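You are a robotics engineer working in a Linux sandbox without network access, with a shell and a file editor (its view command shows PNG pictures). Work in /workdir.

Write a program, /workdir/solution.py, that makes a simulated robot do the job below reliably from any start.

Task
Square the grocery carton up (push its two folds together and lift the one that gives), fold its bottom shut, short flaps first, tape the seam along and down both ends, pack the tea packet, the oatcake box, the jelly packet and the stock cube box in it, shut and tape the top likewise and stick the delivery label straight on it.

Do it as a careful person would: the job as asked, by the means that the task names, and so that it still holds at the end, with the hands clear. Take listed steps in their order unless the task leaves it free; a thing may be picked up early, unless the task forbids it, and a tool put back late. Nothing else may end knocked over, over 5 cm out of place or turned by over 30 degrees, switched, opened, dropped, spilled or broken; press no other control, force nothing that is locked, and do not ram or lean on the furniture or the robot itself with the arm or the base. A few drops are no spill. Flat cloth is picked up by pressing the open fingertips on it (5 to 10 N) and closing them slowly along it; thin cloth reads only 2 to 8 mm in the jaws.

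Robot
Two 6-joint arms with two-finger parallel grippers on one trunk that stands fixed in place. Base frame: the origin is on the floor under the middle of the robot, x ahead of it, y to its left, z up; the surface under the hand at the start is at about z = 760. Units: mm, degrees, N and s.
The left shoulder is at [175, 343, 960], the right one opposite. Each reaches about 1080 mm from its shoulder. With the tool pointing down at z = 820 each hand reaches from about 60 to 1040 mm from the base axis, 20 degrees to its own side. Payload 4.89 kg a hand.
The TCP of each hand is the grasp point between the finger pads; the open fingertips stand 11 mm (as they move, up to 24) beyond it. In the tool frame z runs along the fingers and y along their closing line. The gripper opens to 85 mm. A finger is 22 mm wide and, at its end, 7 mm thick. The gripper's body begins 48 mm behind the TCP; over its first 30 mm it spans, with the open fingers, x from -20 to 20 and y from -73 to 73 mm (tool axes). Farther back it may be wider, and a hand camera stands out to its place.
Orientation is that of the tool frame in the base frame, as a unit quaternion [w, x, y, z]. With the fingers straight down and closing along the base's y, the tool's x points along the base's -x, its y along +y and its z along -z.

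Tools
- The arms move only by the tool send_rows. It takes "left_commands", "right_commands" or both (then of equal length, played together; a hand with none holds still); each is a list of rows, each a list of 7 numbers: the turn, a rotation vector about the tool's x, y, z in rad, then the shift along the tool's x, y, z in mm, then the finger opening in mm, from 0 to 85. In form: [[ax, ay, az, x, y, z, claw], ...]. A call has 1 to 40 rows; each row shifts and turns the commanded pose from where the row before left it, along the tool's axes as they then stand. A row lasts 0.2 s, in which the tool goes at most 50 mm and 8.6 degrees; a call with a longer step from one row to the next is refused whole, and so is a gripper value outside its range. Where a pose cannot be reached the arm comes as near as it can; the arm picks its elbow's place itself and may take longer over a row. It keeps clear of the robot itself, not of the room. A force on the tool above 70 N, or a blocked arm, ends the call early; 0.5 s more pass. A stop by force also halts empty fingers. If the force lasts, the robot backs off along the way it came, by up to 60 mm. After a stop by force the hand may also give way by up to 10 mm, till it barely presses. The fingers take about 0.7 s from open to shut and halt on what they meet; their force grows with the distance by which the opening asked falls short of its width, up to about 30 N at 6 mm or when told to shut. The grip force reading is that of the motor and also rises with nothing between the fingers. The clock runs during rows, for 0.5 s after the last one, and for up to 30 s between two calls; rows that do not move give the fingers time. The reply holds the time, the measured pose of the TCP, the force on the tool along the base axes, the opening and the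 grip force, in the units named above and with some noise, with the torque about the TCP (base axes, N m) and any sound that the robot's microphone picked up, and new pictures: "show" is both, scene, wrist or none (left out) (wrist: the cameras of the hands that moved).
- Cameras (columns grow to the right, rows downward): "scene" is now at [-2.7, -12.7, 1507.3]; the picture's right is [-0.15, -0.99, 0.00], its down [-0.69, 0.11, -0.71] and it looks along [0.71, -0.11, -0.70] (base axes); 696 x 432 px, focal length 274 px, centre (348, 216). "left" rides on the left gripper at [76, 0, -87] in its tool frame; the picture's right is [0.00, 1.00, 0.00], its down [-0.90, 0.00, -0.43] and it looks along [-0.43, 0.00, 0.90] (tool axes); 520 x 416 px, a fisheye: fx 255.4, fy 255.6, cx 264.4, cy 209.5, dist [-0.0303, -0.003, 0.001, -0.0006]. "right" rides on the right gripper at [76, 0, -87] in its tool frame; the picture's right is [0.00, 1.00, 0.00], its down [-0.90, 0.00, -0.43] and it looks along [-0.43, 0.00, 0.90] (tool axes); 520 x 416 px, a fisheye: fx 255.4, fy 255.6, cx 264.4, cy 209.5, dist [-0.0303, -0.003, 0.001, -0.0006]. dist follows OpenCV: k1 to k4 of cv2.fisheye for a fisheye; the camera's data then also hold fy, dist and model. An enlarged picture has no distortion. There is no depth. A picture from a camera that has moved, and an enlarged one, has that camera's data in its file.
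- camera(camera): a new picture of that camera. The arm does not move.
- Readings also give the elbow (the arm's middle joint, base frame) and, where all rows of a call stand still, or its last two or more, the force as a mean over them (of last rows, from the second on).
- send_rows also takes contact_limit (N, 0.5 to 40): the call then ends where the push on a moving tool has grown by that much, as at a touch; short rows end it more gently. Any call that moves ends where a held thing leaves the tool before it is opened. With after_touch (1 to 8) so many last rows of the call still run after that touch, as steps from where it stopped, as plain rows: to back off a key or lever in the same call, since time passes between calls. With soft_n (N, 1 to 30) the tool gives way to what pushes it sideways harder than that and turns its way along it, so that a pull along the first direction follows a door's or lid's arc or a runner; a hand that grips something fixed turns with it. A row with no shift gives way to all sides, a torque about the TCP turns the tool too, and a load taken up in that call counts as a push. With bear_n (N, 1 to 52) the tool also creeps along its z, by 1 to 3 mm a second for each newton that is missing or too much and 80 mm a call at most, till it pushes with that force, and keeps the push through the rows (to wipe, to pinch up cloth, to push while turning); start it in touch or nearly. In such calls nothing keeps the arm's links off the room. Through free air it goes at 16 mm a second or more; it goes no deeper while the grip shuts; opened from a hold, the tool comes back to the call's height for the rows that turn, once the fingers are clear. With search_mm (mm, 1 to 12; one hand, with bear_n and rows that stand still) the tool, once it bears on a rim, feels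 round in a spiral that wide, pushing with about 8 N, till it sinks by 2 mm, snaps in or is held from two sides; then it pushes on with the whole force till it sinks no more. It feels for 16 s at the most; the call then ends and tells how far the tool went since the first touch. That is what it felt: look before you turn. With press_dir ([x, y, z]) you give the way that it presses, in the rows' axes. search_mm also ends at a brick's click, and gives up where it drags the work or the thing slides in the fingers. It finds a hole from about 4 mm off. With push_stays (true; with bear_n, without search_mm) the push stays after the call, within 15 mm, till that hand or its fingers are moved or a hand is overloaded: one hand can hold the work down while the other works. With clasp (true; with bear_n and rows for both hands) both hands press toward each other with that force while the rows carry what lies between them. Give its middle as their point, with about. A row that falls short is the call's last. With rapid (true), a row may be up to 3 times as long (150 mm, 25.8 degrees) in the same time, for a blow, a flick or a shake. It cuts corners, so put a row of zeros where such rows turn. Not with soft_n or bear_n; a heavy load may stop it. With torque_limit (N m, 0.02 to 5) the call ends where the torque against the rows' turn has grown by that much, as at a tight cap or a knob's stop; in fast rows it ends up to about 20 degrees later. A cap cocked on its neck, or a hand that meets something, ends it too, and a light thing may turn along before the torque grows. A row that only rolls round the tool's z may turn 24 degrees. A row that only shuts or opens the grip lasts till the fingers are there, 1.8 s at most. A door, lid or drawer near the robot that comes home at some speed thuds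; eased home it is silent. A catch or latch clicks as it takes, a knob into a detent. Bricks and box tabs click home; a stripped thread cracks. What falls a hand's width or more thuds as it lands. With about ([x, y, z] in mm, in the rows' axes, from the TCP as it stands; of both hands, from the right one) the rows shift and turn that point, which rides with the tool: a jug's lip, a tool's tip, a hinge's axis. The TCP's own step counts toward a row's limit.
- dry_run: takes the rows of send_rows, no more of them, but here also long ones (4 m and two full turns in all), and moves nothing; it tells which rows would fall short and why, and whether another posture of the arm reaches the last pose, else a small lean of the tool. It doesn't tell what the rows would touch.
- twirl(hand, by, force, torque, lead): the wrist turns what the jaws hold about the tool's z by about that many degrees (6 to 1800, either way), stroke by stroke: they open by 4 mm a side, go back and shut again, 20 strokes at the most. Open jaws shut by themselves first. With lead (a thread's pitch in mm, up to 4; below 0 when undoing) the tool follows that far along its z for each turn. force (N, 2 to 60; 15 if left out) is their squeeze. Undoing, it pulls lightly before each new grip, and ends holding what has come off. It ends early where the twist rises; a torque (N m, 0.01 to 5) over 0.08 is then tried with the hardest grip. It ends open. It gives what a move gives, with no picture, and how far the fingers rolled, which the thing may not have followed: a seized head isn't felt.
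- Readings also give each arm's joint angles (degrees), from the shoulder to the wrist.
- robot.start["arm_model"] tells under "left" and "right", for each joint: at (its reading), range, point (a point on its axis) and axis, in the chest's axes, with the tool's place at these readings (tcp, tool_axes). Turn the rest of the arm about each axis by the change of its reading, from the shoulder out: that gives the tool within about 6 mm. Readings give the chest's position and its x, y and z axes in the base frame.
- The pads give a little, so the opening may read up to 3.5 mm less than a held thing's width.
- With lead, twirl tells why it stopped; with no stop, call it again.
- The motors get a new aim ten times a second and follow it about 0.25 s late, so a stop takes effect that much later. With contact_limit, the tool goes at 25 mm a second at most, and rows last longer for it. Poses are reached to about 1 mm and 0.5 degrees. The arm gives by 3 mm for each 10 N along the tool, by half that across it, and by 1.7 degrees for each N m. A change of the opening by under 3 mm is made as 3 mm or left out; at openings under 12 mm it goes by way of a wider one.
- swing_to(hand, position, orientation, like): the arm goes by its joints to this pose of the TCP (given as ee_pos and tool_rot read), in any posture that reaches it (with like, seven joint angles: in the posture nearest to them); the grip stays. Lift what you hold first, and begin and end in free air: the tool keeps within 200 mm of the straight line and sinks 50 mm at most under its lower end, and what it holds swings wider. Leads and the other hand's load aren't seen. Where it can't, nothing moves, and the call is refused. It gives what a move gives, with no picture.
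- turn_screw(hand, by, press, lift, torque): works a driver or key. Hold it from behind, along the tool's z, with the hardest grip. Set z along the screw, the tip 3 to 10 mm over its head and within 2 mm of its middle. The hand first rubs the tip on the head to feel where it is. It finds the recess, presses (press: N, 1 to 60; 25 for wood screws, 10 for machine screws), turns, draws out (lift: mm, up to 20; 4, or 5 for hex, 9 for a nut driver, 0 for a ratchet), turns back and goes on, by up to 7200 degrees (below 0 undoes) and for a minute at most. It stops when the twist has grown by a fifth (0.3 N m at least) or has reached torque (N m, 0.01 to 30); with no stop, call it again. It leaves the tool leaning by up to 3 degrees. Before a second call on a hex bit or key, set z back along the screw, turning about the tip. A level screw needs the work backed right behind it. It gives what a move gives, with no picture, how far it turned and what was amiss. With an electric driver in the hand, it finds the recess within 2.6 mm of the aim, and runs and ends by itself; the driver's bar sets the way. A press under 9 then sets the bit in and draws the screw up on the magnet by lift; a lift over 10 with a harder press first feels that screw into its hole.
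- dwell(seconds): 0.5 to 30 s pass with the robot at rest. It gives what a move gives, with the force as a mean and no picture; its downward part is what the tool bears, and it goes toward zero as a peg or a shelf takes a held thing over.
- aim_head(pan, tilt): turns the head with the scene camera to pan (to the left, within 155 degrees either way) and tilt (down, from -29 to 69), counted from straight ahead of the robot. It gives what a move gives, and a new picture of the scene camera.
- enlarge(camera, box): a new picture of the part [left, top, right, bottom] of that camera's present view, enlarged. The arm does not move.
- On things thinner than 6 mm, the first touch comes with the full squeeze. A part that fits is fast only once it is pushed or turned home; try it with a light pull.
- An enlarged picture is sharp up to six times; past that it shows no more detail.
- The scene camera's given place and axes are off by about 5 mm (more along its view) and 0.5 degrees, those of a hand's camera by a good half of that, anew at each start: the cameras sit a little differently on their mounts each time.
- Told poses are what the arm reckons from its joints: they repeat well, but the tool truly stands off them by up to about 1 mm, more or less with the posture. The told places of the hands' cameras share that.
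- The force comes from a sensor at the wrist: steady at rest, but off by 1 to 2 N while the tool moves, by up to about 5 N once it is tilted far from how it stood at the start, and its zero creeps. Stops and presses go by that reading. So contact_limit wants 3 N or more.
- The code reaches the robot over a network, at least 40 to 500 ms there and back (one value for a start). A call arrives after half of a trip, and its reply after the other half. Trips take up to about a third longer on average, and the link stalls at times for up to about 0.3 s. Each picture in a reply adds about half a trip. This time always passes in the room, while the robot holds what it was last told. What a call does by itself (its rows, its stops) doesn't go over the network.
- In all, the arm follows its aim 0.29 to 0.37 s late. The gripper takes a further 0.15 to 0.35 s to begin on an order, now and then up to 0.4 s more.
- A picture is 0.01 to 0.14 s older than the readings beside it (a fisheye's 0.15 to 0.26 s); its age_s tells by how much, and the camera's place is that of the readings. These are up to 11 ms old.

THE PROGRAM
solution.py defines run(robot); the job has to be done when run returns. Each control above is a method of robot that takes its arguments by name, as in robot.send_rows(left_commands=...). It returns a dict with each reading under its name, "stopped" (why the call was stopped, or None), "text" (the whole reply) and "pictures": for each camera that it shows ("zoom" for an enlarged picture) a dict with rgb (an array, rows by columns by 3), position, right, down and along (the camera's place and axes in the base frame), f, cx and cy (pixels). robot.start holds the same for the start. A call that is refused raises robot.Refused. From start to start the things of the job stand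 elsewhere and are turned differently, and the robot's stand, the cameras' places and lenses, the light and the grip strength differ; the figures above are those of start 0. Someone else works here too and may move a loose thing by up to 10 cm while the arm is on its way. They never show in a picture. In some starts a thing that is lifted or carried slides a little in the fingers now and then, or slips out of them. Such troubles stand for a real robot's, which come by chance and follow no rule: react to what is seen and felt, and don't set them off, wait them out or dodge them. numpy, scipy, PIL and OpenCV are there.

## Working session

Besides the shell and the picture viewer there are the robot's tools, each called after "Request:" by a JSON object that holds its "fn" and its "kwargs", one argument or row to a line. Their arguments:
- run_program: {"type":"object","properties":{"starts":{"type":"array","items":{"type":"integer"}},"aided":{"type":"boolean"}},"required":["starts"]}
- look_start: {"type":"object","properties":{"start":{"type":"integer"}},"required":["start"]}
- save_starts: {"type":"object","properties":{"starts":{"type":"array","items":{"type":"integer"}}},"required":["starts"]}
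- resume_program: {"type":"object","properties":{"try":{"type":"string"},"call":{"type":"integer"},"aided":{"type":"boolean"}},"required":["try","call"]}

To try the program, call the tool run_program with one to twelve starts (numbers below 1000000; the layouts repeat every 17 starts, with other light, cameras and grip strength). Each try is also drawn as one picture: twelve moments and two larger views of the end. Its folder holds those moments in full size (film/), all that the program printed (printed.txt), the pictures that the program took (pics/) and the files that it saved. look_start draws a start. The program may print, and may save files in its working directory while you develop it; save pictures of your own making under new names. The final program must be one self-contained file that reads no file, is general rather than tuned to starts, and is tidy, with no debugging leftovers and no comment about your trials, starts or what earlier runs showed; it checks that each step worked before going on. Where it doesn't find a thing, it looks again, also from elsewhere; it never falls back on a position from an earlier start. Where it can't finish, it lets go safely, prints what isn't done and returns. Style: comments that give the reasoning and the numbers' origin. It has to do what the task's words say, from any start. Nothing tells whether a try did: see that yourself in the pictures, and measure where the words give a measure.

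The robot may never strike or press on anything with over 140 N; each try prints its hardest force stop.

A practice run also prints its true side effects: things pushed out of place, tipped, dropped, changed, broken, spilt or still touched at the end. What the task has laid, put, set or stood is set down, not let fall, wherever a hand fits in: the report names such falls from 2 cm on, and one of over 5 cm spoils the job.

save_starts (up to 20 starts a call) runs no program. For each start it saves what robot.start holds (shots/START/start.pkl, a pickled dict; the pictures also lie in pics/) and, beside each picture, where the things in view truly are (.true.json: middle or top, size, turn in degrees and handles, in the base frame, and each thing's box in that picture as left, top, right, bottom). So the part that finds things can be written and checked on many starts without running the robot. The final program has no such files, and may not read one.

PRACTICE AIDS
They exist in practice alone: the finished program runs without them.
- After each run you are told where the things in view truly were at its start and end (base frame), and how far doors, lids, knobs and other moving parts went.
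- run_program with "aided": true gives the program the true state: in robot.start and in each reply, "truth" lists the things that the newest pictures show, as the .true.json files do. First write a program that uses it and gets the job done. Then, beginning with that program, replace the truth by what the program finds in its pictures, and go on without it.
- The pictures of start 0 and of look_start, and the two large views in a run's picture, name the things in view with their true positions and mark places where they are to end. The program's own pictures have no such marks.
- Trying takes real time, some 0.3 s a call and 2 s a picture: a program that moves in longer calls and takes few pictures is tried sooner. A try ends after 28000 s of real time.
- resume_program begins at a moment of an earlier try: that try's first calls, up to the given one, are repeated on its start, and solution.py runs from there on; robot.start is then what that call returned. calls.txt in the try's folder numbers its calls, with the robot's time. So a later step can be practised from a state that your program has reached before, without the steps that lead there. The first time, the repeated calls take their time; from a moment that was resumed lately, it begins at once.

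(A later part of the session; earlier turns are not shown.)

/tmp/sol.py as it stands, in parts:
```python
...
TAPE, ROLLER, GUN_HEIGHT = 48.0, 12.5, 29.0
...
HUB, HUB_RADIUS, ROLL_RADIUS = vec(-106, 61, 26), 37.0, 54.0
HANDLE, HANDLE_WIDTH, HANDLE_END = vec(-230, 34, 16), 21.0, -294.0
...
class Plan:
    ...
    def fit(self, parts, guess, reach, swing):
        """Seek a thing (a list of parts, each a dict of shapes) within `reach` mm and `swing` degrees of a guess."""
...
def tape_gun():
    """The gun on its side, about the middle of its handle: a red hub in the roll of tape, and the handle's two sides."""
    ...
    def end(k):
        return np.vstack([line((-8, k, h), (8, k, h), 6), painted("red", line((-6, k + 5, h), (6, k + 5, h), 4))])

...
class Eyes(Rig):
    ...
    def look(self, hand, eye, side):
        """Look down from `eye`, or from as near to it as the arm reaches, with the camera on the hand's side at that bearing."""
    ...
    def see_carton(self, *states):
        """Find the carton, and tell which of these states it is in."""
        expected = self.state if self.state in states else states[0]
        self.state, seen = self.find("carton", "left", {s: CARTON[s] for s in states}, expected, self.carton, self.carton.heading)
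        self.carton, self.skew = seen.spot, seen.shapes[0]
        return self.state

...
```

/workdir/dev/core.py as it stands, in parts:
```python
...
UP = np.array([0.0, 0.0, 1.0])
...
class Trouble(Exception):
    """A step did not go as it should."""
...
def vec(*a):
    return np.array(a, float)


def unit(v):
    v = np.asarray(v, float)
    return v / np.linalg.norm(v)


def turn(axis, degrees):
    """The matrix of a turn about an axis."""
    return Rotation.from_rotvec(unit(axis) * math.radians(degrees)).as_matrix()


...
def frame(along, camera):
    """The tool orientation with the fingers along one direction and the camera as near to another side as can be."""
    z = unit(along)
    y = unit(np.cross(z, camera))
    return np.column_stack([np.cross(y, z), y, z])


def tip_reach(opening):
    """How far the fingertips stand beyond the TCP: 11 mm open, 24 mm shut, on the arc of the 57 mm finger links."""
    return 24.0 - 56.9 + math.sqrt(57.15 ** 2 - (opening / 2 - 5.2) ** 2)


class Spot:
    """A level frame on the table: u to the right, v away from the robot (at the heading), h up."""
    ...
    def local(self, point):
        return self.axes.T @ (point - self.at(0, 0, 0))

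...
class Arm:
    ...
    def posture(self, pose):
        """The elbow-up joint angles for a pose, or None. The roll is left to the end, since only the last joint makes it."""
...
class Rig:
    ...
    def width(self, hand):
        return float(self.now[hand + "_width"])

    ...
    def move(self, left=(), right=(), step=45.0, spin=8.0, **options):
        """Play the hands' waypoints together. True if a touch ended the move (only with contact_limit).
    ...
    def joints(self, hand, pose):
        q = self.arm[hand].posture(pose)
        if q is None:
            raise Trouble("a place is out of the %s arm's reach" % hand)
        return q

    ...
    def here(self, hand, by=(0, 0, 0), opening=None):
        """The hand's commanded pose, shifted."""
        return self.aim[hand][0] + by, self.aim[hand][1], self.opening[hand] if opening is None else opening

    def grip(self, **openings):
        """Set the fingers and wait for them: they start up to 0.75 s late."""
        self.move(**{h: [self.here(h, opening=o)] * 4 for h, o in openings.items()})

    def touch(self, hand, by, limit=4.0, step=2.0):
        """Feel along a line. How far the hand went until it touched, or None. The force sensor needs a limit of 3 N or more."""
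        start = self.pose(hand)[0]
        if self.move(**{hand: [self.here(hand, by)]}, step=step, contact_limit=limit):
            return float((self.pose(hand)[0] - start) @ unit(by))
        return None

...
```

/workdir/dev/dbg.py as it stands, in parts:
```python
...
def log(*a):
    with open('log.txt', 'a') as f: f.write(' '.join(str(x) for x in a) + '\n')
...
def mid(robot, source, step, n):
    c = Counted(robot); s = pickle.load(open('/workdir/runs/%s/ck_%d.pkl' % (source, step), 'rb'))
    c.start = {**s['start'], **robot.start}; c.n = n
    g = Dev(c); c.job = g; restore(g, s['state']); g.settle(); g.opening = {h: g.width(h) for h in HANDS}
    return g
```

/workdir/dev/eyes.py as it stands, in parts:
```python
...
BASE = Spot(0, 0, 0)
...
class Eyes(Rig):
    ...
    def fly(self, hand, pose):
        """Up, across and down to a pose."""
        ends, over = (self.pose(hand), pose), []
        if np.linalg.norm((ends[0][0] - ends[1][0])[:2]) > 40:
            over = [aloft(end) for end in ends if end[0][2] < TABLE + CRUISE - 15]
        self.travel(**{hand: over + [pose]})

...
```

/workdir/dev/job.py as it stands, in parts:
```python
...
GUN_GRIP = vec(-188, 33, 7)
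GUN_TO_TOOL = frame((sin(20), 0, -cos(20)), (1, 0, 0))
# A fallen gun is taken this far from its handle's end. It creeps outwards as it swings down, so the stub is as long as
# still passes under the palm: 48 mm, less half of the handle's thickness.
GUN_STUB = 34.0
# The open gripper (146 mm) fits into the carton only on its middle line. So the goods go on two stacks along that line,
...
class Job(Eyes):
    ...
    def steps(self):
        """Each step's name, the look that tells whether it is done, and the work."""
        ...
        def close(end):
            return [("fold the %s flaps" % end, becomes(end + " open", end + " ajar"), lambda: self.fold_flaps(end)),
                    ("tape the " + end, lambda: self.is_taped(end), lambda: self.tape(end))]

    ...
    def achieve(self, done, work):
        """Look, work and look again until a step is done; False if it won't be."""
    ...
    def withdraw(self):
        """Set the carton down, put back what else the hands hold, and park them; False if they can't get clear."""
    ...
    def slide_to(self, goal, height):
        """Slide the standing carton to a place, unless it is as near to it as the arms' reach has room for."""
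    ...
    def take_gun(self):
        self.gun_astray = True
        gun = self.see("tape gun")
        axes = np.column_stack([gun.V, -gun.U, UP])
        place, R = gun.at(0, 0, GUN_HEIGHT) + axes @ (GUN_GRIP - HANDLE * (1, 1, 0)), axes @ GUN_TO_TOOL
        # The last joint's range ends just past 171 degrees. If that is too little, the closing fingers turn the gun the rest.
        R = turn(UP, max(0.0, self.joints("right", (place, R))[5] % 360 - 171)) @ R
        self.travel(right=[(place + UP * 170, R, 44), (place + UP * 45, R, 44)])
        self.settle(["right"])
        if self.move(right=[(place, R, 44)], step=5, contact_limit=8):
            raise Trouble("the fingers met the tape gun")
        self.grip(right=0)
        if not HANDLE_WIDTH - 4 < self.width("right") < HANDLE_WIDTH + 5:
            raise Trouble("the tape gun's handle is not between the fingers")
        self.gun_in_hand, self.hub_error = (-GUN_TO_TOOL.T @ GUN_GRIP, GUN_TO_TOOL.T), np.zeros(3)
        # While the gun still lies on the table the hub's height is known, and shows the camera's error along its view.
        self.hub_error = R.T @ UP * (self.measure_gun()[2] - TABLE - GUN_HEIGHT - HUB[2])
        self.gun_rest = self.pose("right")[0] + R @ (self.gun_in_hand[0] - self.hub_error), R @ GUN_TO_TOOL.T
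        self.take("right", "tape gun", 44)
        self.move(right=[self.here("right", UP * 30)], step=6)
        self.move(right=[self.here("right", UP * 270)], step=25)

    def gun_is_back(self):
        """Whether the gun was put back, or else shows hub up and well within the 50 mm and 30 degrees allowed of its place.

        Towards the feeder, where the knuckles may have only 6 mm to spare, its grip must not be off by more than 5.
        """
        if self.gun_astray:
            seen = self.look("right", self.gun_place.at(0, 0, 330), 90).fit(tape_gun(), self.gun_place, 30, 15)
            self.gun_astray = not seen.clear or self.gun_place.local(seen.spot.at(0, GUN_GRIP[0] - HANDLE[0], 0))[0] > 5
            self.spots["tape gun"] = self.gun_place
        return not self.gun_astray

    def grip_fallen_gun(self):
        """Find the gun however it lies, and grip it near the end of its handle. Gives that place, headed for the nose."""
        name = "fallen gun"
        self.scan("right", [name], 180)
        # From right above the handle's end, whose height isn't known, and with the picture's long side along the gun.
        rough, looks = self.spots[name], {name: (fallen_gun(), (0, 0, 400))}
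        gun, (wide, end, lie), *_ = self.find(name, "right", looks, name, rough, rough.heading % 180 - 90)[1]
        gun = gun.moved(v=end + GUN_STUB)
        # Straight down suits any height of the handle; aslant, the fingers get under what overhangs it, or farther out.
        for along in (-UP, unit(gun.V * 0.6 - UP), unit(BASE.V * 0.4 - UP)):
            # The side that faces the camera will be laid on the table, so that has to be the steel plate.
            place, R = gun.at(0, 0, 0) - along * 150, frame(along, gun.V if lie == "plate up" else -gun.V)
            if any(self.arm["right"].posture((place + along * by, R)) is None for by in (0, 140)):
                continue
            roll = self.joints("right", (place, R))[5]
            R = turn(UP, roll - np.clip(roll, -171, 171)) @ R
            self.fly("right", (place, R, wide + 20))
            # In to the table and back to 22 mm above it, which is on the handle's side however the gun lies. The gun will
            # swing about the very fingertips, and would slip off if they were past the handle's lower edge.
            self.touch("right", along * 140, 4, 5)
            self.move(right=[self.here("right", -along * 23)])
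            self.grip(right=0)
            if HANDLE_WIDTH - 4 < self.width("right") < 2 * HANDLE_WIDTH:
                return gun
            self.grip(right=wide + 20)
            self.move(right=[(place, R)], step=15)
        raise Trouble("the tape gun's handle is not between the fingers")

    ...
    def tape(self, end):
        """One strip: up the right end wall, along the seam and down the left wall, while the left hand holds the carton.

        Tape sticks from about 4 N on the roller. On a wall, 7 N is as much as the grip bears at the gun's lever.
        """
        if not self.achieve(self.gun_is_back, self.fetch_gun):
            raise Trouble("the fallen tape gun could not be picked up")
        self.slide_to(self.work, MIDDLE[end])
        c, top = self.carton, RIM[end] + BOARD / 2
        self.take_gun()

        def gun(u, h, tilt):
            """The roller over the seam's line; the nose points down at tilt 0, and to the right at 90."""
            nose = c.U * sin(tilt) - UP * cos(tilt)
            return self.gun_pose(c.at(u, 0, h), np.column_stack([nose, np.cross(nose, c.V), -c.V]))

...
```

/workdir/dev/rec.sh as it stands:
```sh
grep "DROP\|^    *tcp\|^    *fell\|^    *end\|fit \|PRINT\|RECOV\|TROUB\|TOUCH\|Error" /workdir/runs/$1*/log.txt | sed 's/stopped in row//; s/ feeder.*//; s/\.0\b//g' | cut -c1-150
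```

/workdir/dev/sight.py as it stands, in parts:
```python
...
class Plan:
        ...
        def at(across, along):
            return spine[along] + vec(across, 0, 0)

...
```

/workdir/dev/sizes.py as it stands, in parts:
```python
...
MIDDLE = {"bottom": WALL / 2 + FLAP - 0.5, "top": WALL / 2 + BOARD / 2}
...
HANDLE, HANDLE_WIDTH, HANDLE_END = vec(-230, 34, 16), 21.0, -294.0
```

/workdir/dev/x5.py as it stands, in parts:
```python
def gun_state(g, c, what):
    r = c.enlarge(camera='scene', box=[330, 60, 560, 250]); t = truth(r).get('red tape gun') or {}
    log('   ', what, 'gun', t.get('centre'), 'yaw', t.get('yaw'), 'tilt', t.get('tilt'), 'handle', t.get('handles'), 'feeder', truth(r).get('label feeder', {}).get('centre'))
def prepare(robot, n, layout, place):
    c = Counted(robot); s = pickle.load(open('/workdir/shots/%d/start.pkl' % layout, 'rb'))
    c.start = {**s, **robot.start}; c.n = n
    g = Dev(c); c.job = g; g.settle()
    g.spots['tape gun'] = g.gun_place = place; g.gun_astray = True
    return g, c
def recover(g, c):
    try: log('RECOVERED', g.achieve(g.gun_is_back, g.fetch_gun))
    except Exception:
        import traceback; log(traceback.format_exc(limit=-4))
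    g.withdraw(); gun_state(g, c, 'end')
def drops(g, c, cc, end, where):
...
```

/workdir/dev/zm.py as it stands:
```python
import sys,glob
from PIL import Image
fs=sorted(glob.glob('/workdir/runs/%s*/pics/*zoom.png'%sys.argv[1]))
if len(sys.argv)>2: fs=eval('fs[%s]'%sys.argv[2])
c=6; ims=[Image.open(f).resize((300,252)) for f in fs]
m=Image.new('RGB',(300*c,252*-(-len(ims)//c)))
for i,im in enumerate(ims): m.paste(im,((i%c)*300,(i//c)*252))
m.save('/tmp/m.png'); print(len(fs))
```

```bash
cd /workdir; bash dev/rec.sh 069 | grep -v "fit tape gun\|fit fallen\|fit gun_is\|touch:295<put_back" | sed 's/ sway.*//; s/\.[0-9]//g' | cut -c1-125; python3 dev/zm.py 069 '-24:'
```

```text
    fit find (614, -339, 2 deg) [22, 0, 'hub up'] q 04 10 0s
468 t1410 touch:295<grip_fallen_gun:1322 |r 650,-338,782 e0,-0,12 F-2,0,3 w42  28 (right hand): TOUCH
    tcp 663,-336,885 pitch 0 stub 26 across 16 in hand -72 from down 72 nose 913,-326,789
    tcp 700,-335,956 pitch 0 stub 20 across 12 in hand -54 from down 54 nose 914,-326,785
    tcp 725,-334,989 pitch 0 stub 16 across 10 in hand -44 from down 44 nose 910,-326,782
    tcp 725,-334,1117 pitch 15 stub 11 across 3 in hand -20 from down 35 nose 886,-331,884
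    tcp 725,-334,1159 pitch 20 stub 12 across 4 in hand -20 from down 40 nose 905,-330,942
    tcp 810,-328,1119 pitch 65 stub 11 across -13 in hand 25 from down 40 nose 1000,-321,910
    tcp 837,-326,1046 pitch 80 stub 14 across -18 in hand 41 from down 39 nose 1027,-318,839
    tcp 837,-326,1046 pitch 80 stub 14 across -18 in hand 41 from down 39 nose 1027,-318,839
    tcp 783,-328,1030 pitch 80 stub 14 across -19 in hand 42 from down 38 nose 970,-320,821
    tcp 724,-332,996 pitch 80 stub 13 across -18 in hand 41 from down 38 nose 912,-324,787
    tcp 675,-334,949 pitch 72 stub 10 across -12 in hand 19 from down 52 nose 907,-323,785
    tcp 642,-336,890 pitch 52 stub 10 across 2 in hand -18 from down 69 nose 907,-322,789
    tcp 627,-337,836 pitch 35 stub 15 across 10 in hand -47 from down 82 nose 901,-323,787
497 t1446 touch:295<fetch_gun:1358 |r 626,-338,802 e-0,-0,37 F-1,1,2 w22  15 (right hand): TOUCH
RECOVERED True
    end gun [759, -314, 789] yaw 2 tilt 0 handle [[666, -336, 789]]
==== DROP 100
    fell gun [749, -378, 809] yaw 22 tilt 111 handle [[662, -407, 783]]
    fit find (628, -427, 29 deg) [34, -21, 'plate up'] q 08 10 0s
537 t1546 touch:295<grip_fallen_gun:1322 |r 640,-422,855 e0,-0,84 F-0,0,1 w54  13 (right hand): TOUCH
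543 t1564 touch:295<grip_fallen_gun:1322 |r 628,-427,783 e-7,-3,14 F-0,1,2 w54  27 (right hand): TOUCH
    tcp 629,-425,882 pitch 31 stub 8 across -36 in hand 59 from down 90 nose 879,-286,847
    tcp 661,-407,954 pitch 31 stub 3 across -35 in hand 43 from down 74 nose 897,-275,841
    tcp 683,-395,986 pitch 31 stub 1 across -34 in hand 36 from down 66 nose 904,-269,837
    tcp 682,-393,1117 pitch 22 stub -8 across -25 in hand 2 from down 24 nose 780,-369,831
    tcp 682,-394,1159 pitch 20 stub -10 across -22 in hand -12 from down 17 nose 741,-465,869
    tcp 682,-394,1159 pitch 20 stub -9 across -23 in hand -4 from down 21 nose 795,-438,880
    tcp 682,-395,1159 pitch 20 stub -7 across -29 in hand 12 from down 12 nose 759,-378,867
    tcp 720,-377,1146 pitch 36 stub -4 across -32 in hand 28 from down 8 nose 793,-385,856
    tcp 836,-326,1106 pitch 81 stub 12 across -39 in hand 73 from down 8 nose 913,-321,832
    tcp 836,-326,1046 pitch 81 stub 12 across -39 in hand 73 from down 7 nose 910,-322,771
    tcp 836,-326,1046 pitch 81 stub 12 across -39 in hand 73 from down 7 nose 910,-322,771
    tcp 782,-328,1030 pitch 81 stub 13 across -40 in hand 75 from down 6 nose 851,-325,755
    tcp 723,-331,996 pitch 81 stub 8 across -40 in hand 62 from down 18 nose 851,-324,737
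    tcp 675,-334,950 pitch 71 stub -1 across -35 in hand 35 from down 36 nose 877,-323,732
    tcp 642,-335,889 pitch 51 stub -11 across -21 in hand -13 from down 63 nose 923,-320,770
    tcp 627,-337,835 pitch 34 stub -8 across -8 in hand -48 from down 82 nose 927,-320,801
578 t1606 touch:295<fetch_gun:1358 |r 628,-337,785 e1,0,21 F-1,-0,3 w34  20 (right hand): TOUCH
    tcp 627,-336,805 pitch 35 stub -6 across -4 in hand -59 from down 93 nose 926,-317,825
    tcp 627,-335,804 pitch 44 stub -6 across -5 in hand -60 from down 94 nose 924,-306,828
    tcp 627,-336,805 pitch 54 stub -5 across -3 in hand -61 from down 93 nose 923,-298,824
    fit find (632, -340, 33 deg) [22, 0, 'plate up'] q 06 10 0s
598 t1660 touch:295<grip_fallen_gun:1322 |r 661,-321,782 e0,1,12 F-0,1,2 w42  28 (right hand): TOUCH
    tcp 671,-313,884 pitch 0 stub 26 across -24 in hand 73 from down 73 nose 879,-173,784
    tcp 703,-292,956 pitch 0 stub 20 across -22 in hand 55 from down 55 nose 880,-173,782
    tcp 724,-278,989 pitch 0 stub 17 across -21 in hand 46 from down 46 nose 879,-174,783
    tcp 724,-279,1117 pitch 15 stub 15 across -18 in hand 38 from down 51 nose 908,-188,927
    tcp 724,-279,1160 pitch 20 stub 14 across -18 in hand 36 from down 47 nose 865,-144,958
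    tcp 725,-278,1160 pitch 20 stub 15 across -19 in hand 36 from down 34 nose 762,-138,921
    tcp 725,-279,1160 pitch 20 stub 15 across -18 in hand 35 from down 20 nose 684,-212,891
    tcp 753,-290,1146 pitch 35 stub 11 across -17 in hand 32 from down 3 nose 783,-287,864
    tcp 836,-326,1104 pitch 79 stub 12 across -20 in hand 42 from down 38 nose 1024,-316,894
    tcp 837,-326,1045 pitch 80 stub 12 across -21 in hand 43 from down 37 nose 1022,-317,831
    tcp 837,-326,1044 pitch 80 stub 13 across -21 in hand 43 from down 37 nose 1021,-317,831
    tcp 782,-329,1029 pitch 80 stub 13 across -21 in hand 43 from down 36 nose 965,-320,814
    tcp 724,-332,995 pitch 80 stub 13 across -21 in hand 44 from down 36 nose 906,-323,779
    tcp 675,-334,948 pitch 72 stub 9 across -13 in hand 19 from down 53 nose 910,-323,786
    tcp 642,-336,889 pitch 52 stub 8 across -0 in hand -18 from down 69 nose 909,-323,789
    tcp 626,-336,835 pitch 35 stub 13 across 8 in hand -47 from down 82 nose 903,-324,788
633 t1703 touch:295<fetch_gun:1358 |r 626,-337,800 e-0,0,35 F-1,1,0 w22  16 (right hand): TOUCH
RECOVERED True
    end gun [761, -314, 789] yaw 2 tilt 0 handle [[668, -335, 789]]
==== DROP 0
    fell gun [798, -275, 1028] yaw 113 tilt 77 handle [[824, -323, 1106]]
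    fit find (570, -451, 31 deg) [34, 12, 'on edge'] q 05 10 0s
669 t1797 touch:295<grip_fallen_gun:1322 |r 609,-428,780 e0,-0,10 F-1,0,2 w54  28 (right hand): TOUCH
    tcp 620,-419,882 pitch 0 stub 26 across 15 in hand -72 from down 72 nose 832,-288,783
    tcp 652,-399,954 pitch 0 stub 16 across 11 in hand -41 from down 41 nose 800,-307,737
    tcp 673,-386,986 pitch 0 stub 15 across 9 in hand -39 from down 39 nose 815,-297,763
    tcp 673,-387,1115 pitch 15 stub 14 across 6 in hand -31 from down 44 nose 848,-312,910
    tcp 674,-387,1159 pitch 20 stub 12 across 2 in hand -16 from down 37 nose 840,-383,932
    tcp 796,-341,1118 pitch 65 stub 11 across -14 in hand 29 from down 36 nose 973,-342,898
    tcp 837,-326,1045 pitch 80 stub 15 across -18 in hand 46 from down 34 nose 1007,-319,824
    tcp 837,-326,1045 pitch 80 stub 16 across -18 in hand 46 from down 34 nose 1007,-319,824
    tcp 783,-329,1029 pitch 80 stub 15 across -19 in hand 47 from down 33 nose 952,-322,807
    tcp 724,-332,995 pitch 80 stub 15 across -19 in hand 47 from down 33 nose 893,-325,772
    tcp 674,-335,953 pitch 72 stub 14 across -17 in hand 39 from down 33 nose 842,-328,729
    tcp 641,-336,891 pitch 51 stub 12 across -1 in hand -14 from down 65 nose 897,-324,773
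    tcp 625,-338,836 pitch 34 stub 19 across 10 in hand -53 from down 87 nose 899,-324,811
698 t1831 touch:295<fetch_gun:1358 |r 626,-338,798 e-1,-0,33 F-1,0,1 w34  16 (right hand): TOUCH
    tcp 626,-338,817 pitch 35 stub 22 across 12 in hand -61 from down 95 nose 897,-320,828
    tcp 626,-337,818 pitch 44 stub 23 across 11 in hand -61 from down 95 nose 896,-315,830
    tcp 626,-337,817 pitch 54 stub 23 across 12 in hand -61 from down 93 nose 896,-311,823
    fit find (596, -346, 26 deg) [22, 0, 'plate up'] q 06 10 0s
718 t1885 touch:295<grip_fallen_gun:1322 |r 628,-332,782 e1,-0,12 F-0,-0,1 w42  28 (right hand): TOUCH
    tcp 639,-326,885 pitch 0 stub 29 across -25 in hand 73 from down 73 nose 860,-215,784
    tcp 673,-309,956 pitch 0 stub 24 across -22 in hand 55 from down 55 nose 859,-217,782
    tcp 695,-298,989 pitch 0 stub 21 across -20 in hand 46 from down 47 nose 860,-216,786
    tcp 695,-298,1117 pitch 15 stub 19 across -19 in hand 40 from down 53 nose 890,-223,937
    tcp 696,-297,1159 pitch 20 stub 17 across -16 in hand 26 from down 40 nose 836,-205,937
    tcp 696,-297,1159 pitch 20 stub 17 across -15 in hand 26 from down 28 nose 756,-192,909
    tcp 696,-297,1160 pitch 20 stub 17 across -15 in hand 26 from down 12 nose 693,-247,887
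    tcp 732,-304,1146 pitch 35 stub 17 across -15 in hand 26 from down 8 nose 787,-304,874
    tcp 838,-325,1104 pitch 79 stub 20 across -20 in hand 43 from down 36 nose 1016,-316,895
    tcp 837,-325,1044 pitch 80 stub 20 across -21 in hand 44 from down 36 nose 1016,-317,835
    tcp 837,-325,1044 pitch 80 stub 20 across -21 in hand 43 from down 36 nose 1016,-317,835
    tcp 783,-329,1029 pitch 80 stub 22 across -22 in hand 52 from down 28 nose 931,-321,800
    tcp 723,-331,998 pitch 82 stub 21 across -22 in hand 50 from down 32 nose 886,-322,778
    tcp 675,-334,948 pitch 71 stub 16 across -14 in hand 20 from down 51 nose 900,-324,784
    tcp 641,-336,890 pitch 51 stub 15 across -1 in hand -17 from down 68 nose 900,-322,787
    tcp 626,-337,835 pitch 35 stub 20 across 8 in hand -47 from down 81 nose 895,-324,787
753 t1926 touch:295<fetch_gun:1358 |r 625,-338,799 e-1,-0,35 F-1,0,1 w22  15 (right hand): TOUCH
RECOVERED True
    end gun [754, -315, 789] yaw 3 tilt 0 handle [[661, -337, 789]]
==== DROP 0
    fell gun [977, -383, 789] yaw 101 tilt 0 handle [[1011, -472, 789]]
    fit find (1020, -529, 100 deg) [22, 0, 'hub up'] q 06 10 0s
794 t2040 touch:295<grip_fallen_gun:1322 |r 991,-495,818 e-19,0,49 F-0,2,3 w42  20 (right hand): TOUCH
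PRINT Trouble: the tape gun's handle is not between the fingers
    fit find (1024, -529, 102 deg) [22, 0, 'hub up'] q 05 10 0s
817 t2112 touch:295<grip_fallen_gun:1322 |r 994,-496,819 e-19,0,49 F-0,0,1 w42  20 (right hand): TOUCH
PRINT Trouble: the tape gun's handle is not between the fingers
    fit find (1026, -529, 103 deg) [22, 0, 'hub up'] q 06 10 0s
840 t2185 touch:295<grip_fallen_gun:1322 |r 997,-496,819 e-18,0,49 F-0,0,0 w42  20 (right hand): TOUCH
PRINT Trouble: the tape gun's handle is not between the fingers
    fit find (994, -448, 73 deg) [22, 12, 'plate up'] q 01 07 0s
    fit find (1025, -526, 101 deg) [22, -3, 'hub up'] q 02 10 0s
    fit find (1029, -529, 104 deg) [22, 0, 'hub up'] q 06 10 0s
866 t2264 touch:295<grip_fallen_gun:1322 |r 999,-498,818 e-18,-1,49 F-0,2,2 w43  20 (right hand): TOUCH
PRINT Trouble: the tape gun's handle is not between the fingers
RECOVERED False
    end gun None yaw None tilt None handle None
24
```

```bash
cd /workdir/dev; grep -n "def tip_reach" -A6 core.py; python3 - <<'E'
s=open('job.py').read()
a=s.index('        # Straight down suits any height of the handle;')
b=s.index('        raise Trouble("the tape gun\'s handle is not between the fingers")\n\n    def fetch_gun')
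new='''        # The gun will swing about the very fingertips, and would slip off if they were past the handle's lower edge.
        # 22 mm above the table they are on its side, however it lies.
        goal = gun.at(0, 0, 22)
        # Straight down suits any height of the handle; aslant, the hand gets past what stands beside it, or farther out.
        for lean in (0, gun.V * 0.6, BASE.V * 0.4, gun.U * 0.4, -gun.U * 0.4):
            along = unit(lean - UP)
            # 10 mm to spare on each side; seen aslant, part of the handle's 32 mm thickness adds to its width.
            opening = wide + 20 + 32 * abs(along @ gun.U)
            # The side that faces the camera will be laid on the table, so that has to be the steel plate.
            place, R = goal - along * (tip_reach(wide) + 160), frame(along, gun.V if lie == "plate up" else -gun.V)
            if any(self.arm["right"].posture((place + along * by, R)) is None for by in (0, 160)):
                continue
            roll = self.joints("right", (place, R))[5]
            R = turn(UP, roll - np.clip(roll, -171, 171)) @ R
            self.fly("right", (place, R, opening))
            if self.touch("right", along * 160, 4, 5) is not None:
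                # Back by more than the fingertips advance as they close.
                self.move(right=[self.here("right", -along * 6)])
            self.grip(right=0)
            if HANDLE_WIDTH - 4 < self.width("right") < 2 * HANDLE_WIDTH:
                return gun
            self.grip(right=opening)
            self.move(right=[(place, R)], step=15)
'''
open('job.py','w').write(s[:a]+new+s[b:])
E
tail -3 ../runs/069*/calls.txt | cut -c1-150; cat > x7.py <<'E'
def run(robot):
    g, c = prepare(robot, 880, 14, Spot(668, -345, 3))
    g.offset['right'] = vec(3, -1.1, -4.2)
    recover(g, c)
    if not g.gun_astray: drops(g, c, Spot(672, -45, 20), 'top', (100, 0.95, 0.8, 240, 0.25, 0.5, 0.7))
E
sed -i 's/log(.==== DROP., w)/log("==== DROP", str(w).replace(".", ","))/' x5.py
./mk.sh core.py sizes.py sight.py eyes.py job.py dbg.py x5.py x7.py
```

```text
74:def tip_reach(opening):
75-    """How far the fingertips stand beyond the TCP: 11 mm open, 24 mm shut, on the arc of the 57 mm finger links."""
76-    return 24.0 - 56.9 + math.sqrt(57.15 ** 2 - (opening / 2 - 5.2) ** 2)
77-
78-
79-class Spot:
80-    """A level frame on the table: u to the right, v away from the robot (at the heading), h up."""
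878 2291.7 s send_rows
879 2295.9 s send_rows
880 2296.1 s enlarge
```

Request:
{"fn": "resume_program", "kwargs": {
  "try": "069_start20414",
  "call": 880,
  "aided": true
}}

```text
start 20414: the program ran to its end; ended at 3615 s after 416 calls; force stops 0; side effects: none; picture: runs/070_start20414/film.png
truly, at the start (base frame, mm): grocery carton middle [742.0, 72.0, 762.0], turned -91.0 degrees; tea packet middle [637.0, 320.0, 784.0], turned -89.0 degrees; grocery carton inside top [698.0, 72.0, 848.0], turned -91.0 degrees; oatcake box middle [716.0, 319.0, 784.0], turned -93.0 degrees; jelly packet middle [795.0, 318.0, 778.0], turned -90.0 degrees; stock cube box middle [874.0, 317.0, 777.0], turned -94.0 degrees; delivery label middle [719.0, -476.0, 835.0], turned -91.0 degrees; grocery carton back bottom flap middle [646.0, -97.0, 772.0], turned to 0.0 degrees (shut 90.0, open 0.0); grocery tray middle [755.0, 318.0, 766.0], turned -91.0 degrees; grocery carton back wall middle [740.0, -98.0, 772.0], turned to 178.0 degrees (shut 90.0, open 0.0); grocery carton left bottom flap middle [653.0, 108.0, 769.0], turned to 0.0 degrees (shut 90.0, open 0.0); grocery carton front bottom flap middle [648.0, 73.0, 762.0], turned to 0.0 degrees (shut 90.0, open 0.0); grocery carton left wall middle [743.0, 107.0, 769.0], turned to 2.0 degrees (shut 90.0, open 0.0); red tape gun middle [758.0, -327.0, 789.0], turned -1.0 degrees; grocery carton back top flap middle [834.0, -99.0, 772.0], turned to 0.0 degrees (shut 90.0, open 0.0)
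truly, at the end (base frame, mm): grocery carton middle [722.0, -15.0, 812.0], turned -77.0 degrees; oatcake box middle [633.0, 2.0, 827.0], turned 100.0 degrees; stock cube box middle [654.0, -108.0, 808.0], turned -78.0 degrees; delivery label middle [719.0, -478.0, 835.0], turned -91.0 degrees; label feeder middle [745.0, -479.0, 797.0], turned -91.0 degrees; grocery carton right top flap middle [655.0, -113.0, 861.0], turned to 87.8 degrees (shut 90.0, open 0.0); grocery carton right wall middle [666.0, -155.0, 812.0], turned to 88.9 degrees (shut 90.0, open 0.0); red tape gun middle [760.0, -314.0, 789.0], turned 3.0 degrees; grocery tray middle [755.0, 318.0, 766.0], turned -91.0 degrees; grocery carton back top flap middle [583.0, -51.0, 894.0], turned to 43.6 degrees (shut 90.0, open 0.0); grocery carton left wall middle [610.0, 82.0, 812.0], turned to 88.9 degrees (shut 90.0, open 0.0); grocery carton left top flap middle [621.0, 41.0, 861.0], turned to 87.9 degrees (shut 90.0, open 0.0); grocery carton back wall middle [554.0, -58.0, 812.0], turned to 91.1 degrees (shut 90.0, open 0.0)
truly, parts that move: grocery carton back bottom flap turns from 90 (shut) to 0 (open) degrees: 0 at the start, 0 to 90 on the way, 90 at the end; grocery carton back wall turns from 90 (shut) to 0 (open) degrees: 178 at the start, 91.1 to 178 on the way, 91.1 at the end; grocery carton left bottom flap turns from 90 (shut) to 0 (open) degrees: 0 at the start, 0 to 89.7 on the way, 89.7 at the end; grocery carton front bottom flap turns from 90 (shut) to 0 (open) degrees: 0 at the start, 0 to 90 on the way, 90 at the end; grocery carton left wall turns from 90 (shut) to 0 (open) degrees: 2 at the start, 2 to 88.9 on the way, 88.9 at the end; grocery carton back top flap turns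 from 90 (shut) to 0 (open) degrees: 0 at the start, 0 to 52.1 on the way, 43.6 at the end; grocery carton right top flap turns from 90 (shut) to 0 (open) degrees: 88.3 at the start, 87.6 to 88.3 on the way, 87.8 at the end; grocery carton right wall turns from 90 (shut) to 0 (open) degrees: 88.8 at the start, 88.8 to 88.9 on the way, 88.9 at the end
```

```bash
cd /workdir; bash dev/rec.sh 070 | grep -v "fit tape gun\|fit fallen\|fit gun_is\|touch:295<put_back" | sed 's/touch:295<//; s/ (right hand)//' | cut -c1-125; grep MOVED runs/070*/log.txt | grep "grocery carton\|feeder"; python3 dev/zm.py 070
```

```text
    fit find (539.8, -248.2, 12.2 deg) [22, 0, 'plate up'] q 0.87 1.00 0.1s
898 t2372 fetch_gun:1363 |r 626,-337,797 e0,0.3,33.2 F-1.3,0.9,0.9 w22  16: TOUCH
RECOVERED True
    end gun [757, -313, 789] yaw 3 tilt 0 handle [[665, -335, 789]]
==== DROP 100
    fell gun [730, -315, 789] yaw -7 tilt 0 handle [[635, -321, 789]]
RECOVERED True
    end gun [730, -315, 789] yaw -7 tilt 0 handle [[635, -321, 789]]
==== DROP 0,95
    fell gun [757, -295, 862] yaw 113 tilt 89 handle [[772, -329, 949]]
    fit find (764.3, -498.7, 104.8 deg) [40, -27, 'on edge'] q 0.73 1.00 0.1s
963 t2538 grip_fallen_gun:1326 |r 764,-493,854 e1.5,-1.4,49.9 F0.1,0.8,1 w60  24: TOUCH
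969 t2565 fetch_gun:1363 |r 626,-336,786 e-0.2,1.6,21.6 F-1.1,1,0.9 w34  20: TOUCH
    fit find (601.8, -346.8, 27.5 deg) [22, 0, 'plate up'] q 0.83 1.00 0.1s
990 t2643 fetch_gun:1363 |r 626,-337,808 e-0.7,0.3,44.2 F-1.5,1,-1 w22  12: TOUCH
RECOVERED True
    end gun [759, -314, 789] yaw 2 tilt 0 handle [[666, -335, 789]]
==== DROP 0,8
    fell gun [748, -275, 869] yaw 111 tilt 90 handle [[760, -305, 959]]
    fit find (779.8, -492.5, 102.7 deg) [40, -15, 'on edge'] q 0.74 1.00 0.1s
1029 t2754 grip_fallen_gun:1326 |r 775,-475,854 e-0.8,-0.7,50.1 F-1.4,0.8,1.7 w60  24: TOUCH
1035 t2780 fetch_gun:1363 |r 626,-338,789 e-0.6,-1.1,24.7 F-2.1,0.2,2.3 w34  19: TOUCH
    fit find (598.8, -348.6, 27.9 deg) [22, 0, 'plate up'] q 0.86 1.00 0.1s
PRINT Trouble: the fallen gun slipped out of the fingers
    fit find (585.1, -331, 26.5 deg) [22, 0, 'plate up'] q 0.85 1.00 0.1s
1073 t2917 fetch_gun:1363 |r 626,-338,798 e-0.8,-0.5,34 F-1.1,1.6,-1.1 w22  15: TOUCH
RECOVERED True
    end gun [759, -314, 789] yaw 3 tilt 0 handle [[666, -336, 789]]
==== DROP 240
    fell gun [734, -359, 789] yaw 25 tilt 0 handle [[657, -414, 789]]
    fit find (602.3, -438.3, 24.5 deg) [22, 0, 'hub up'] q 0.87 1.00 0.2s
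1108 t3012 grip_fallen_gun:1326 |r 634,-424,812 e0.5,0.3,6.2 F-1.3,1.2,1.7 w42  32: TOUCH
1114 t3034 fetch_gun:1363 |r 626,-337,815 e-0.5,0.1,50.9 F-0.5,1.1,1.3 w22  10: TOUCH
RECOVERED True
    end gun [760, -314, 789] yaw 2 tilt 0 handle [[667, -335, 789]]
==== DROP 0,25
    fell gun [722, -323, 787] yaw -6 tilt 175 handle [[631, -296, 781]]
    fit find (569.2, -274.8, -7 deg) [22, 0, 'plate up'] q 0.86 1.00 0.2s
1157 t3167 fetch_gun:1363 |r 626,-338,797 e-0.7,-0.6,33 F-0.3,0.9,0.1 w22  17: TOUCH
RECOVERED True
    end gun [755, -314, 789] yaw 3 tilt 0 handle [[662, -336, 789]]
==== DROP 0,5
    fell gun [752, -298, 981] yaw 109 tilt 87 handle [[763, -323, 1072]]
    fit find (782, -507.4, 77.6 deg) [34, 15, 'hub up'] q 0.79 1.00 0.2s
1195 t3277 grip_fallen_gun:1326 |r 793,-460,855 e0.8,0.1,50.4 F-0.8,0.7,1.8 w54  24: TOUCH
1201 t3304 fetch_gun:1363 |r 625,-338,786 e-1.1,-0.7,21.7 F-0.9,1,-0.8 w22  19: TOUCH
RECOVERED True
    end gun [740, -315, 789] yaw 4 tilt 0 handle [[648, -338, 789]]
==== DROP 0,7
    fell gun [793, -384, 826] yaw 123 tilt 90 handle [[842, -461, 851]]
    fit find (858.7, -486.9, 123.3 deg) [40, -27, 'on edge'] q 0.73 1.00 0.2s
1240 t3418 grip_fallen_gun:1326 |r 856,-482,813 e0.7,-1.1,8.5 F-0.4,0.6,-1.2 w60  32: TOUCH
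PRINT Trouble: the fallen gun slipped out of the fingers
    fit find (846.6, -689.6, 79.5 deg) [34, -3, 'on edge'] q 0.77 1.00 0.2s
1267 t3515 fetch_gun:1363 |r 626,-337,812 e-0.3,0.3,48 F-1.1,0.7,2.7 w34  11: TOUCH
    fit find (631.2, -394.5, 53.6 deg) [22, 0, 'plate up'] q 0.86 1.00 0.1s
1287 t3594 fetch_gun:1363 |r 627,-338,799 e0.5,-0.9,34.5 F-0.9,1,-1.5 w22  16: TOUCH
RECOVERED True
    end gun [760, -314, 789] yaw 3 tilt 0 handle [[668, -335, 789]]
    MOVED grocery carton 757.0,-21.0,812.0,-72.0,90.0 -> 736.0,-54.0,812.0,-84.0,90.0
    MOVED grocery carton 736.0,-54.0,812.0,-84.0,90.0 -> 732.0,-39.0,812.0,-81.0,90.0
    MOVED grocery carton 732.0,-39.0,812.0,-81.0,90.0 -> 728.0,-23.0,812.0,-78.0,90.0
    MOVED grocery carton 727.0,-22.0,812.0,-78.0,90.0 -> 724.0,-12.0,812.0,-75.0,90.0
16
```

View /tmp/m.png

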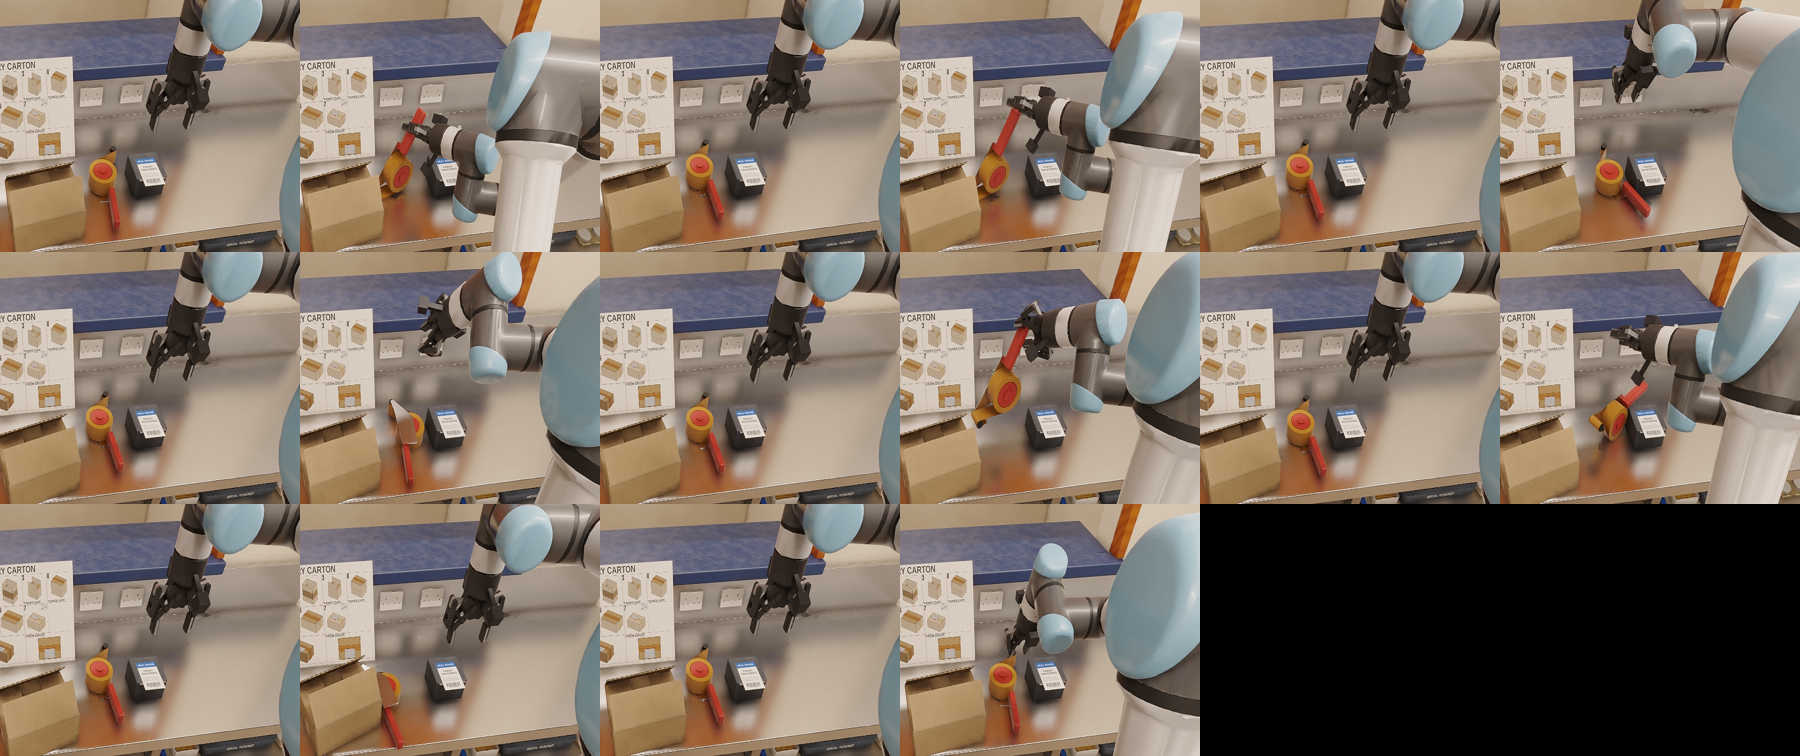

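```bash
cd /workdir; grep -B6 "slipped out" runs/070*/log.txt | cut -c1-170; grep -B7 "MOVED grocery carton" runs/070*/log.txt | grep -v "MOVED [jsot]\|fit " | cut -c1-110 | head -40
```

```text
   SEEN fallen gun fallen gun err 1.0,-2.8 0.9
1048 t2825 grip_fallen_gun:1325<fetch_gun:1341 |r 628,-333,965 F-1.1,1.2,-0.1 w42
1049 t2826 grip_fallen_gun:1325<fetch_gun:1341 |r 628,-333,966 F-1.4,1.0,0.1 w42
1050 t2833 touch:295<grip_fallen_gun:1326 |r 627,-334,806 F-0.9,0.7,0.8 w42
1051 t2835 grip:290<grip_fallen_gun:1329 |r 627,-334,806 F-0.9,1.0,0.5 w22
1052 t2838 fetch_gun:1357<recover:1715 |r 658,-318,933 e-38.4,-20.6,-57.1 F-0.3,0.9,0.3 w0 stopped in row 10 (right hand): the held thing left the tool
PRINT Trouble: the fallen gun slipped out of the fingers
--
1239 t3411 grip_fallen_gun:1325<fetch_gun:1341 |r 855,-481,964 F-1.5,1.7,0.1 w60
1240 t3418 touch:295<grip_fallen_gun:1326 |r 856,-482,813 e0.7,-1.1,8.5 F-0.4,0.6,-1.2 w60 stopped in row 32 (right hand): TOUCH
1241 t3419 grip_fallen_gun:1328<fetch_gun:1341 |r 855,-481,819 F-1.0,0.8,-0.4 w60
1242 t3421 grip:290<grip_fallen_gun:1329 |r 858,-479,822 e2.0,2.8,2.9 F5.0,5.2,2.6 w32
1243 t3425 fetch_gun:1357<recover:1715 |r 813,-418,1004 F-1.2,2.8,-4.7 w24
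1244 t3427 fetch_gun:1360<recover:1715 |r 814,-418,1146 e-23.2,-92.3,100.5 F-1.4,0.4,0.8 w0 stopped in row 8 (right hand): the held thing left the tool
PRINT Trouble: the fallen gun slipped out of the fingers
897 t2368 fetch_gun:1361<recover:1715 |r 627,-337,834 F-0.8,0.7,1.5 w22
898 t2372 touch:295<fetch_gun:1363 |r 626,-337,797 e0.0,0.3,33.2 F-1.3,0.9,0.9 w22 stopped in row 16 (right ha
899 t2374 grip:290<fetch_gun:1370 |r 626,-337,797 F-0.3,0.9,1.4 w56
900 t2376 fetch_gun:1371<recover:1715 |r 572,-340,881 F-0.3,1.1,0.4 w56
901 t2382 gun_is_back:1298<recover:1715 |r 668,-411,996 F-1.7,1.6,0.5 w85
902 t2384 gun_is_back:1298<recover:1715 |r 668,-411,996 F-1.3,1.6,0.5 w85
903 t0 gun_is_back:1298<recover:1715 camera btf=40 bw=91 ftf=45 ltf=88 rbf=90 rtf=88 rw=89
    MOVED grocery carton 757.0,-21.0,812.0,-72.0,90.0 -> 736.0,-54.0,812.0,-84.0,90.0
--
941 t0 measure_gun:1262<measure_gun:1678 camera btf=40 bw=91 ftf=45 ltf=88 lw=89 rbf=90 rtf=88 rw=89
    MOVED red tape gun 730.0,-315.0,789.0,-7.0,0.0 -> 726.0,-306.0,789.0,6.0,0.0
   GUN turn 20.2 grip [-186.4   33.3    6.9] err [0. 0. 0.] true handle [-234.5   32.4   -0.7]
942 t2467 take_gun:1289<drops:1736 |r 683,-328,826 F-1.1,0.2,-3.7 w22
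943 t2470 take_gun:1290<drops:1736 |r 682,-327,1097 F-1.4,0.7,-4.2 w22
944 t2478 drops:1738 |r 765,-321,955 F-0.9,0.8,3.2 w27
945 t2481 drops:1739 dwell btf=41 bw=91 ftf=45 ltf=88 lw=89 rbf=90 rtf=88 rw=89
    MOVED grocery carton 736.0,-54.0,812.0,-84.0,90.0 -> 732.0,-39.0,812.0,-81.0,90.0
--
1006 t2681 measure_gun:1262<measure_gun:1678 |r 714,-335,796 F-0.2,-0.7,2.1 w22
1007 t0 measure_gun:1262<measure_gun:1678 camera btf=41 bw=91 ftf=45 ltf=88 lw=89 rbf=90 rtf=88 rw=89
   GUN turn 19.9 grip [-186.6   33.9    7.8] err [0. 0. 0.] true handle [-235.3   33.3    0.2]
1008 t2683 take_gun:1289<drops:1736 |r 715,-335,826 F-0.8,0.7,-3.5 w22
1009 t2686 take_gun:1290<drops:1736 |r 714,-335,1096 F-0.4,1.4,-4.7 w22
1010 t2692 drops:1738 |r 767,-328,1024 F-1.0,1.2,3.1 w26
1011 t2695 drops:1739 dwell btf=41 bw=91 ftf=45 ltf=88 lw=89 rbf=90 rtf=88 rw=89
    MOVED grocery carton 732.0,-39.0,812.0,-81.0,90.0 -> 728.0,-23.0,812.0,-78.0,90.0
--
1217 t3342 measure_gun:1262<measure_gun:1678 |r 696,-337,797 F-2.0,1.5,0.2 w22
1218 t0 measure_gun:1262<measure_gun:1678 camera bbf=90 btf=42 bw=91 ftf=45 ltf=88 rbf=90 rtf=88 rw=89
   GUN turn 20.2 grip [-186.9   32.9    7.6] err [0. 0. 0.] true handle [-234.8   32.9   -0.3]
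1219 t3344 take_gun:1289<drops:1736 |r 696,-336,826 F-1.3,0.4,-3.5 w22
1220 t3347 take_gun:1290<drops:1736 |r 695,-337,1096 F-0.9,1.0,-4.0 w22
1221 t3353 drops:1738 |r 769,-333,1077 F-1.2,2.7,3.0 w25
1222 t3356 drops:1739 dwell btf=42 bw=91 ftf=45 ltf=88 lw=89 rbf=90 rtf=88 rw=89
    MOVED grocery carton 727.0,-22.0,812.0,-78.0,90.0 -> 724.0,-12.0,812.0,-75.0,90.0
```

```bash
cd /workdir/dev; python3 - <<'E'
s=open('job.py').read()
old=s[s.index('        if self.gun_astray:\n            seen = self.look("right"'):s.index('        return not self.gun_astray')]
new='''        if self.gun_astray:
            place = self.spots["tape gun"] = self.gun_place
            seen = self.look("right", place.at(0, 0, 330), 90).fit(tape_gun(), place, 60, 45)
            hub, grip = (place.local(seen.spot.at(0, v, 0)) - vec(0, v, 0) for v in (HUB[0] - HANDLE[0], GUN_GRIP[0] - HANDLE[0]))
            self.gun_astray = not (seen.clear and abs(seen.spot.heading - place.heading) < 15 and np.linalg.norm(hub) < 35 and grip[0] < 5)
'''
s=s.replace(old,new)
old='''        # 22 mm above the table they are on its side, however it lies.
        goal = gun.at(0, 0, 22)
'''
new='''        # So they aim at its middle, or just under. Plate up, the gun rests on its hub and the handle's end on the table.
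        goal = gun.at(0, 0, 17 if lie == "plate up" else GUN_HEIGHT - 4)
'''
assert old in s; s=s.replace(old,new)
old='''        if not self.achieve(self.gun_is_back, self.fetch_gun):
            raise Trouble("the fallen tape gun could not be picked up")
'''
new='''        if self.gun_astray:
            if not self.achieve(self.gun_is_back, self.fetch_gun):
                raise Trouble("the fallen tape gun could not be picked up")
            # Fetching a gun that lay against the carton may have moved that.
            self.see_carton(self.state)
'''
assert old in s; s=s.replace(old,new)
old='''# A fallen gun is taken this far from its handle's end. It creeps outwards as it swings down, so the stub is as long as
# still passes under the palm: 48 mm, less half of the handle's thickness.
'''
new='''# A fallen gun is taken this far from its handle's end: long enough for a look's error and for its creep as it swings
# down, and short enough to pass under the palm, which is 48 mm behind the TCP.
'''
assert old in s; s=s.replace(old,new)
open('job.py','w').write(s)
E
sed -n 79,112p core.py; awk 'length>140' job.py; grep "STEP" ../runs/047*/log.txt | sed -n 5,8p; ls ../runs | grep "^047\|^048"; cat res.sh
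```

```text
class Spot:
    """A level frame on the table: u to the right, v away from the robot (at the heading), h up."""

    def __init__(self, x, y, heading):
        self.x, self.y, self.heading = float(x), float(y), float(heading)
        self.V = vec(cos(heading), sin(heading), 0)
        self.U = np.cross(self.V, UP)
        self.axes = np.column_stack([self.U, self.V, UP])

    def at(self, u, v, h):
        return vec(self.x, self.y, TABLE) + self.axes @ vec(u, v, h)

    def local(self, point):
        return self.axes.T @ (point - self.at(0, 0, 0))

    def moved(self, u=0.0, v=0.0, by=0.0):
        """The frame shifted along its own axes, then turned to the left."""
        return Spot(*self.at(u, v, 0)[:2], self.heading + by)

    def towards(self, other, t):
        return Spot(self.x + (other.x - self.x) * t, self.y + (other.y - self.y) * t, self.heading + (other.heading - self.heading) * t)

    def apart(self, other):
        return math.hypot(other.x - self.x, other.y - self.y)

    def tip(self, point, along, camera, opening, corner=(0.0, 0.0)):
        """The pose that puts a point of the fingertips' end face (corner, in tool x and y) at a place of this frame."""
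        R = self.axes @ frame(along, camera)
        return self.at(*point) - R @ vec(*corner, tip_reach(opening)), R, opening


# ---------------------------------------------------------------- arms

class Arm:
../runs/047_start14/log.txt:==== STEP 4 fold the bottom flaps from call 74 real 48424
../runs/047_start14/log.txt:==== STEP 5 tape the bottom from call 113 real 48604
../runs/047_start14/log.txt:==== STEP 6 tip the carton on its side from call 196 real 48948
../runs/047_start14/log.txt:==== STEP 7 stand the carton upright from call 222 real 49049
047_start14
047_start5
047_start9
048_start10
048_start11
048_start13
048_start15
048_start16
048_start3
048_start6
048_start8
#!/bin/bash
# usage: res.sh RUN first [last] [peek regex] -> builds solution.py for resuming, prints the call number
cd /workdir/dev; src=$(basename $(ls -d ../runs/$1*)); printf "\n\ndef run(robot):\n    run_steps(robot, '%s', %s, %s, peek='%s')\n" $src $2 ${3:-99} "$4" > /tmp/r.py
./mk.sh core.py sizes.py sight.py eyes.py job.py dbg.py /tmp/r.py; echo $src; grep "STEP $2 " ../runs/$src/log.txt
```

```bash
cd /workdir/dev; grep "STEP 5" ../runs/047_start9/log.txt; N=$(grep "STEP 5" ../runs/047_start9/log.txt | sed 's/.*from call \([0-9]*\).*/\1/'); cat > x7.py <<E
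def run(robot):
    global recover
    g, c = mid(robot, '047_start9', 5, $N), None; c = g.robot
    g.gun_place = g.spots['tape gun']; g.see_carton('bottom ajar')
    plain = recover
    def recover(g, c): plain(g, c); g.see_carton('bottom ajar'); g.slide_to(g.work, MIDDLE['bottom']); g.withdraw()
    drops(g, c, g.work, 'bottom', (130, 0.2, 0.45, 0.65, 0.9))
    if g.gun_astray: return
    recover = lambda g, c: None
    drops(g, c, g.work, 'bottom', (0.35,))
    for name, done, work in g.steps()[5:7]: log('PRINT', name, g.achieve(done, work))
    g.withdraw(); gun_state(g, c, 'end')
E
./mk.sh core.py sizes.py sight.py eyes.py job.py dbg.py x5.py x7.py
```

```text
==== STEP 5 tape the bottom from call 164 real 48730
```

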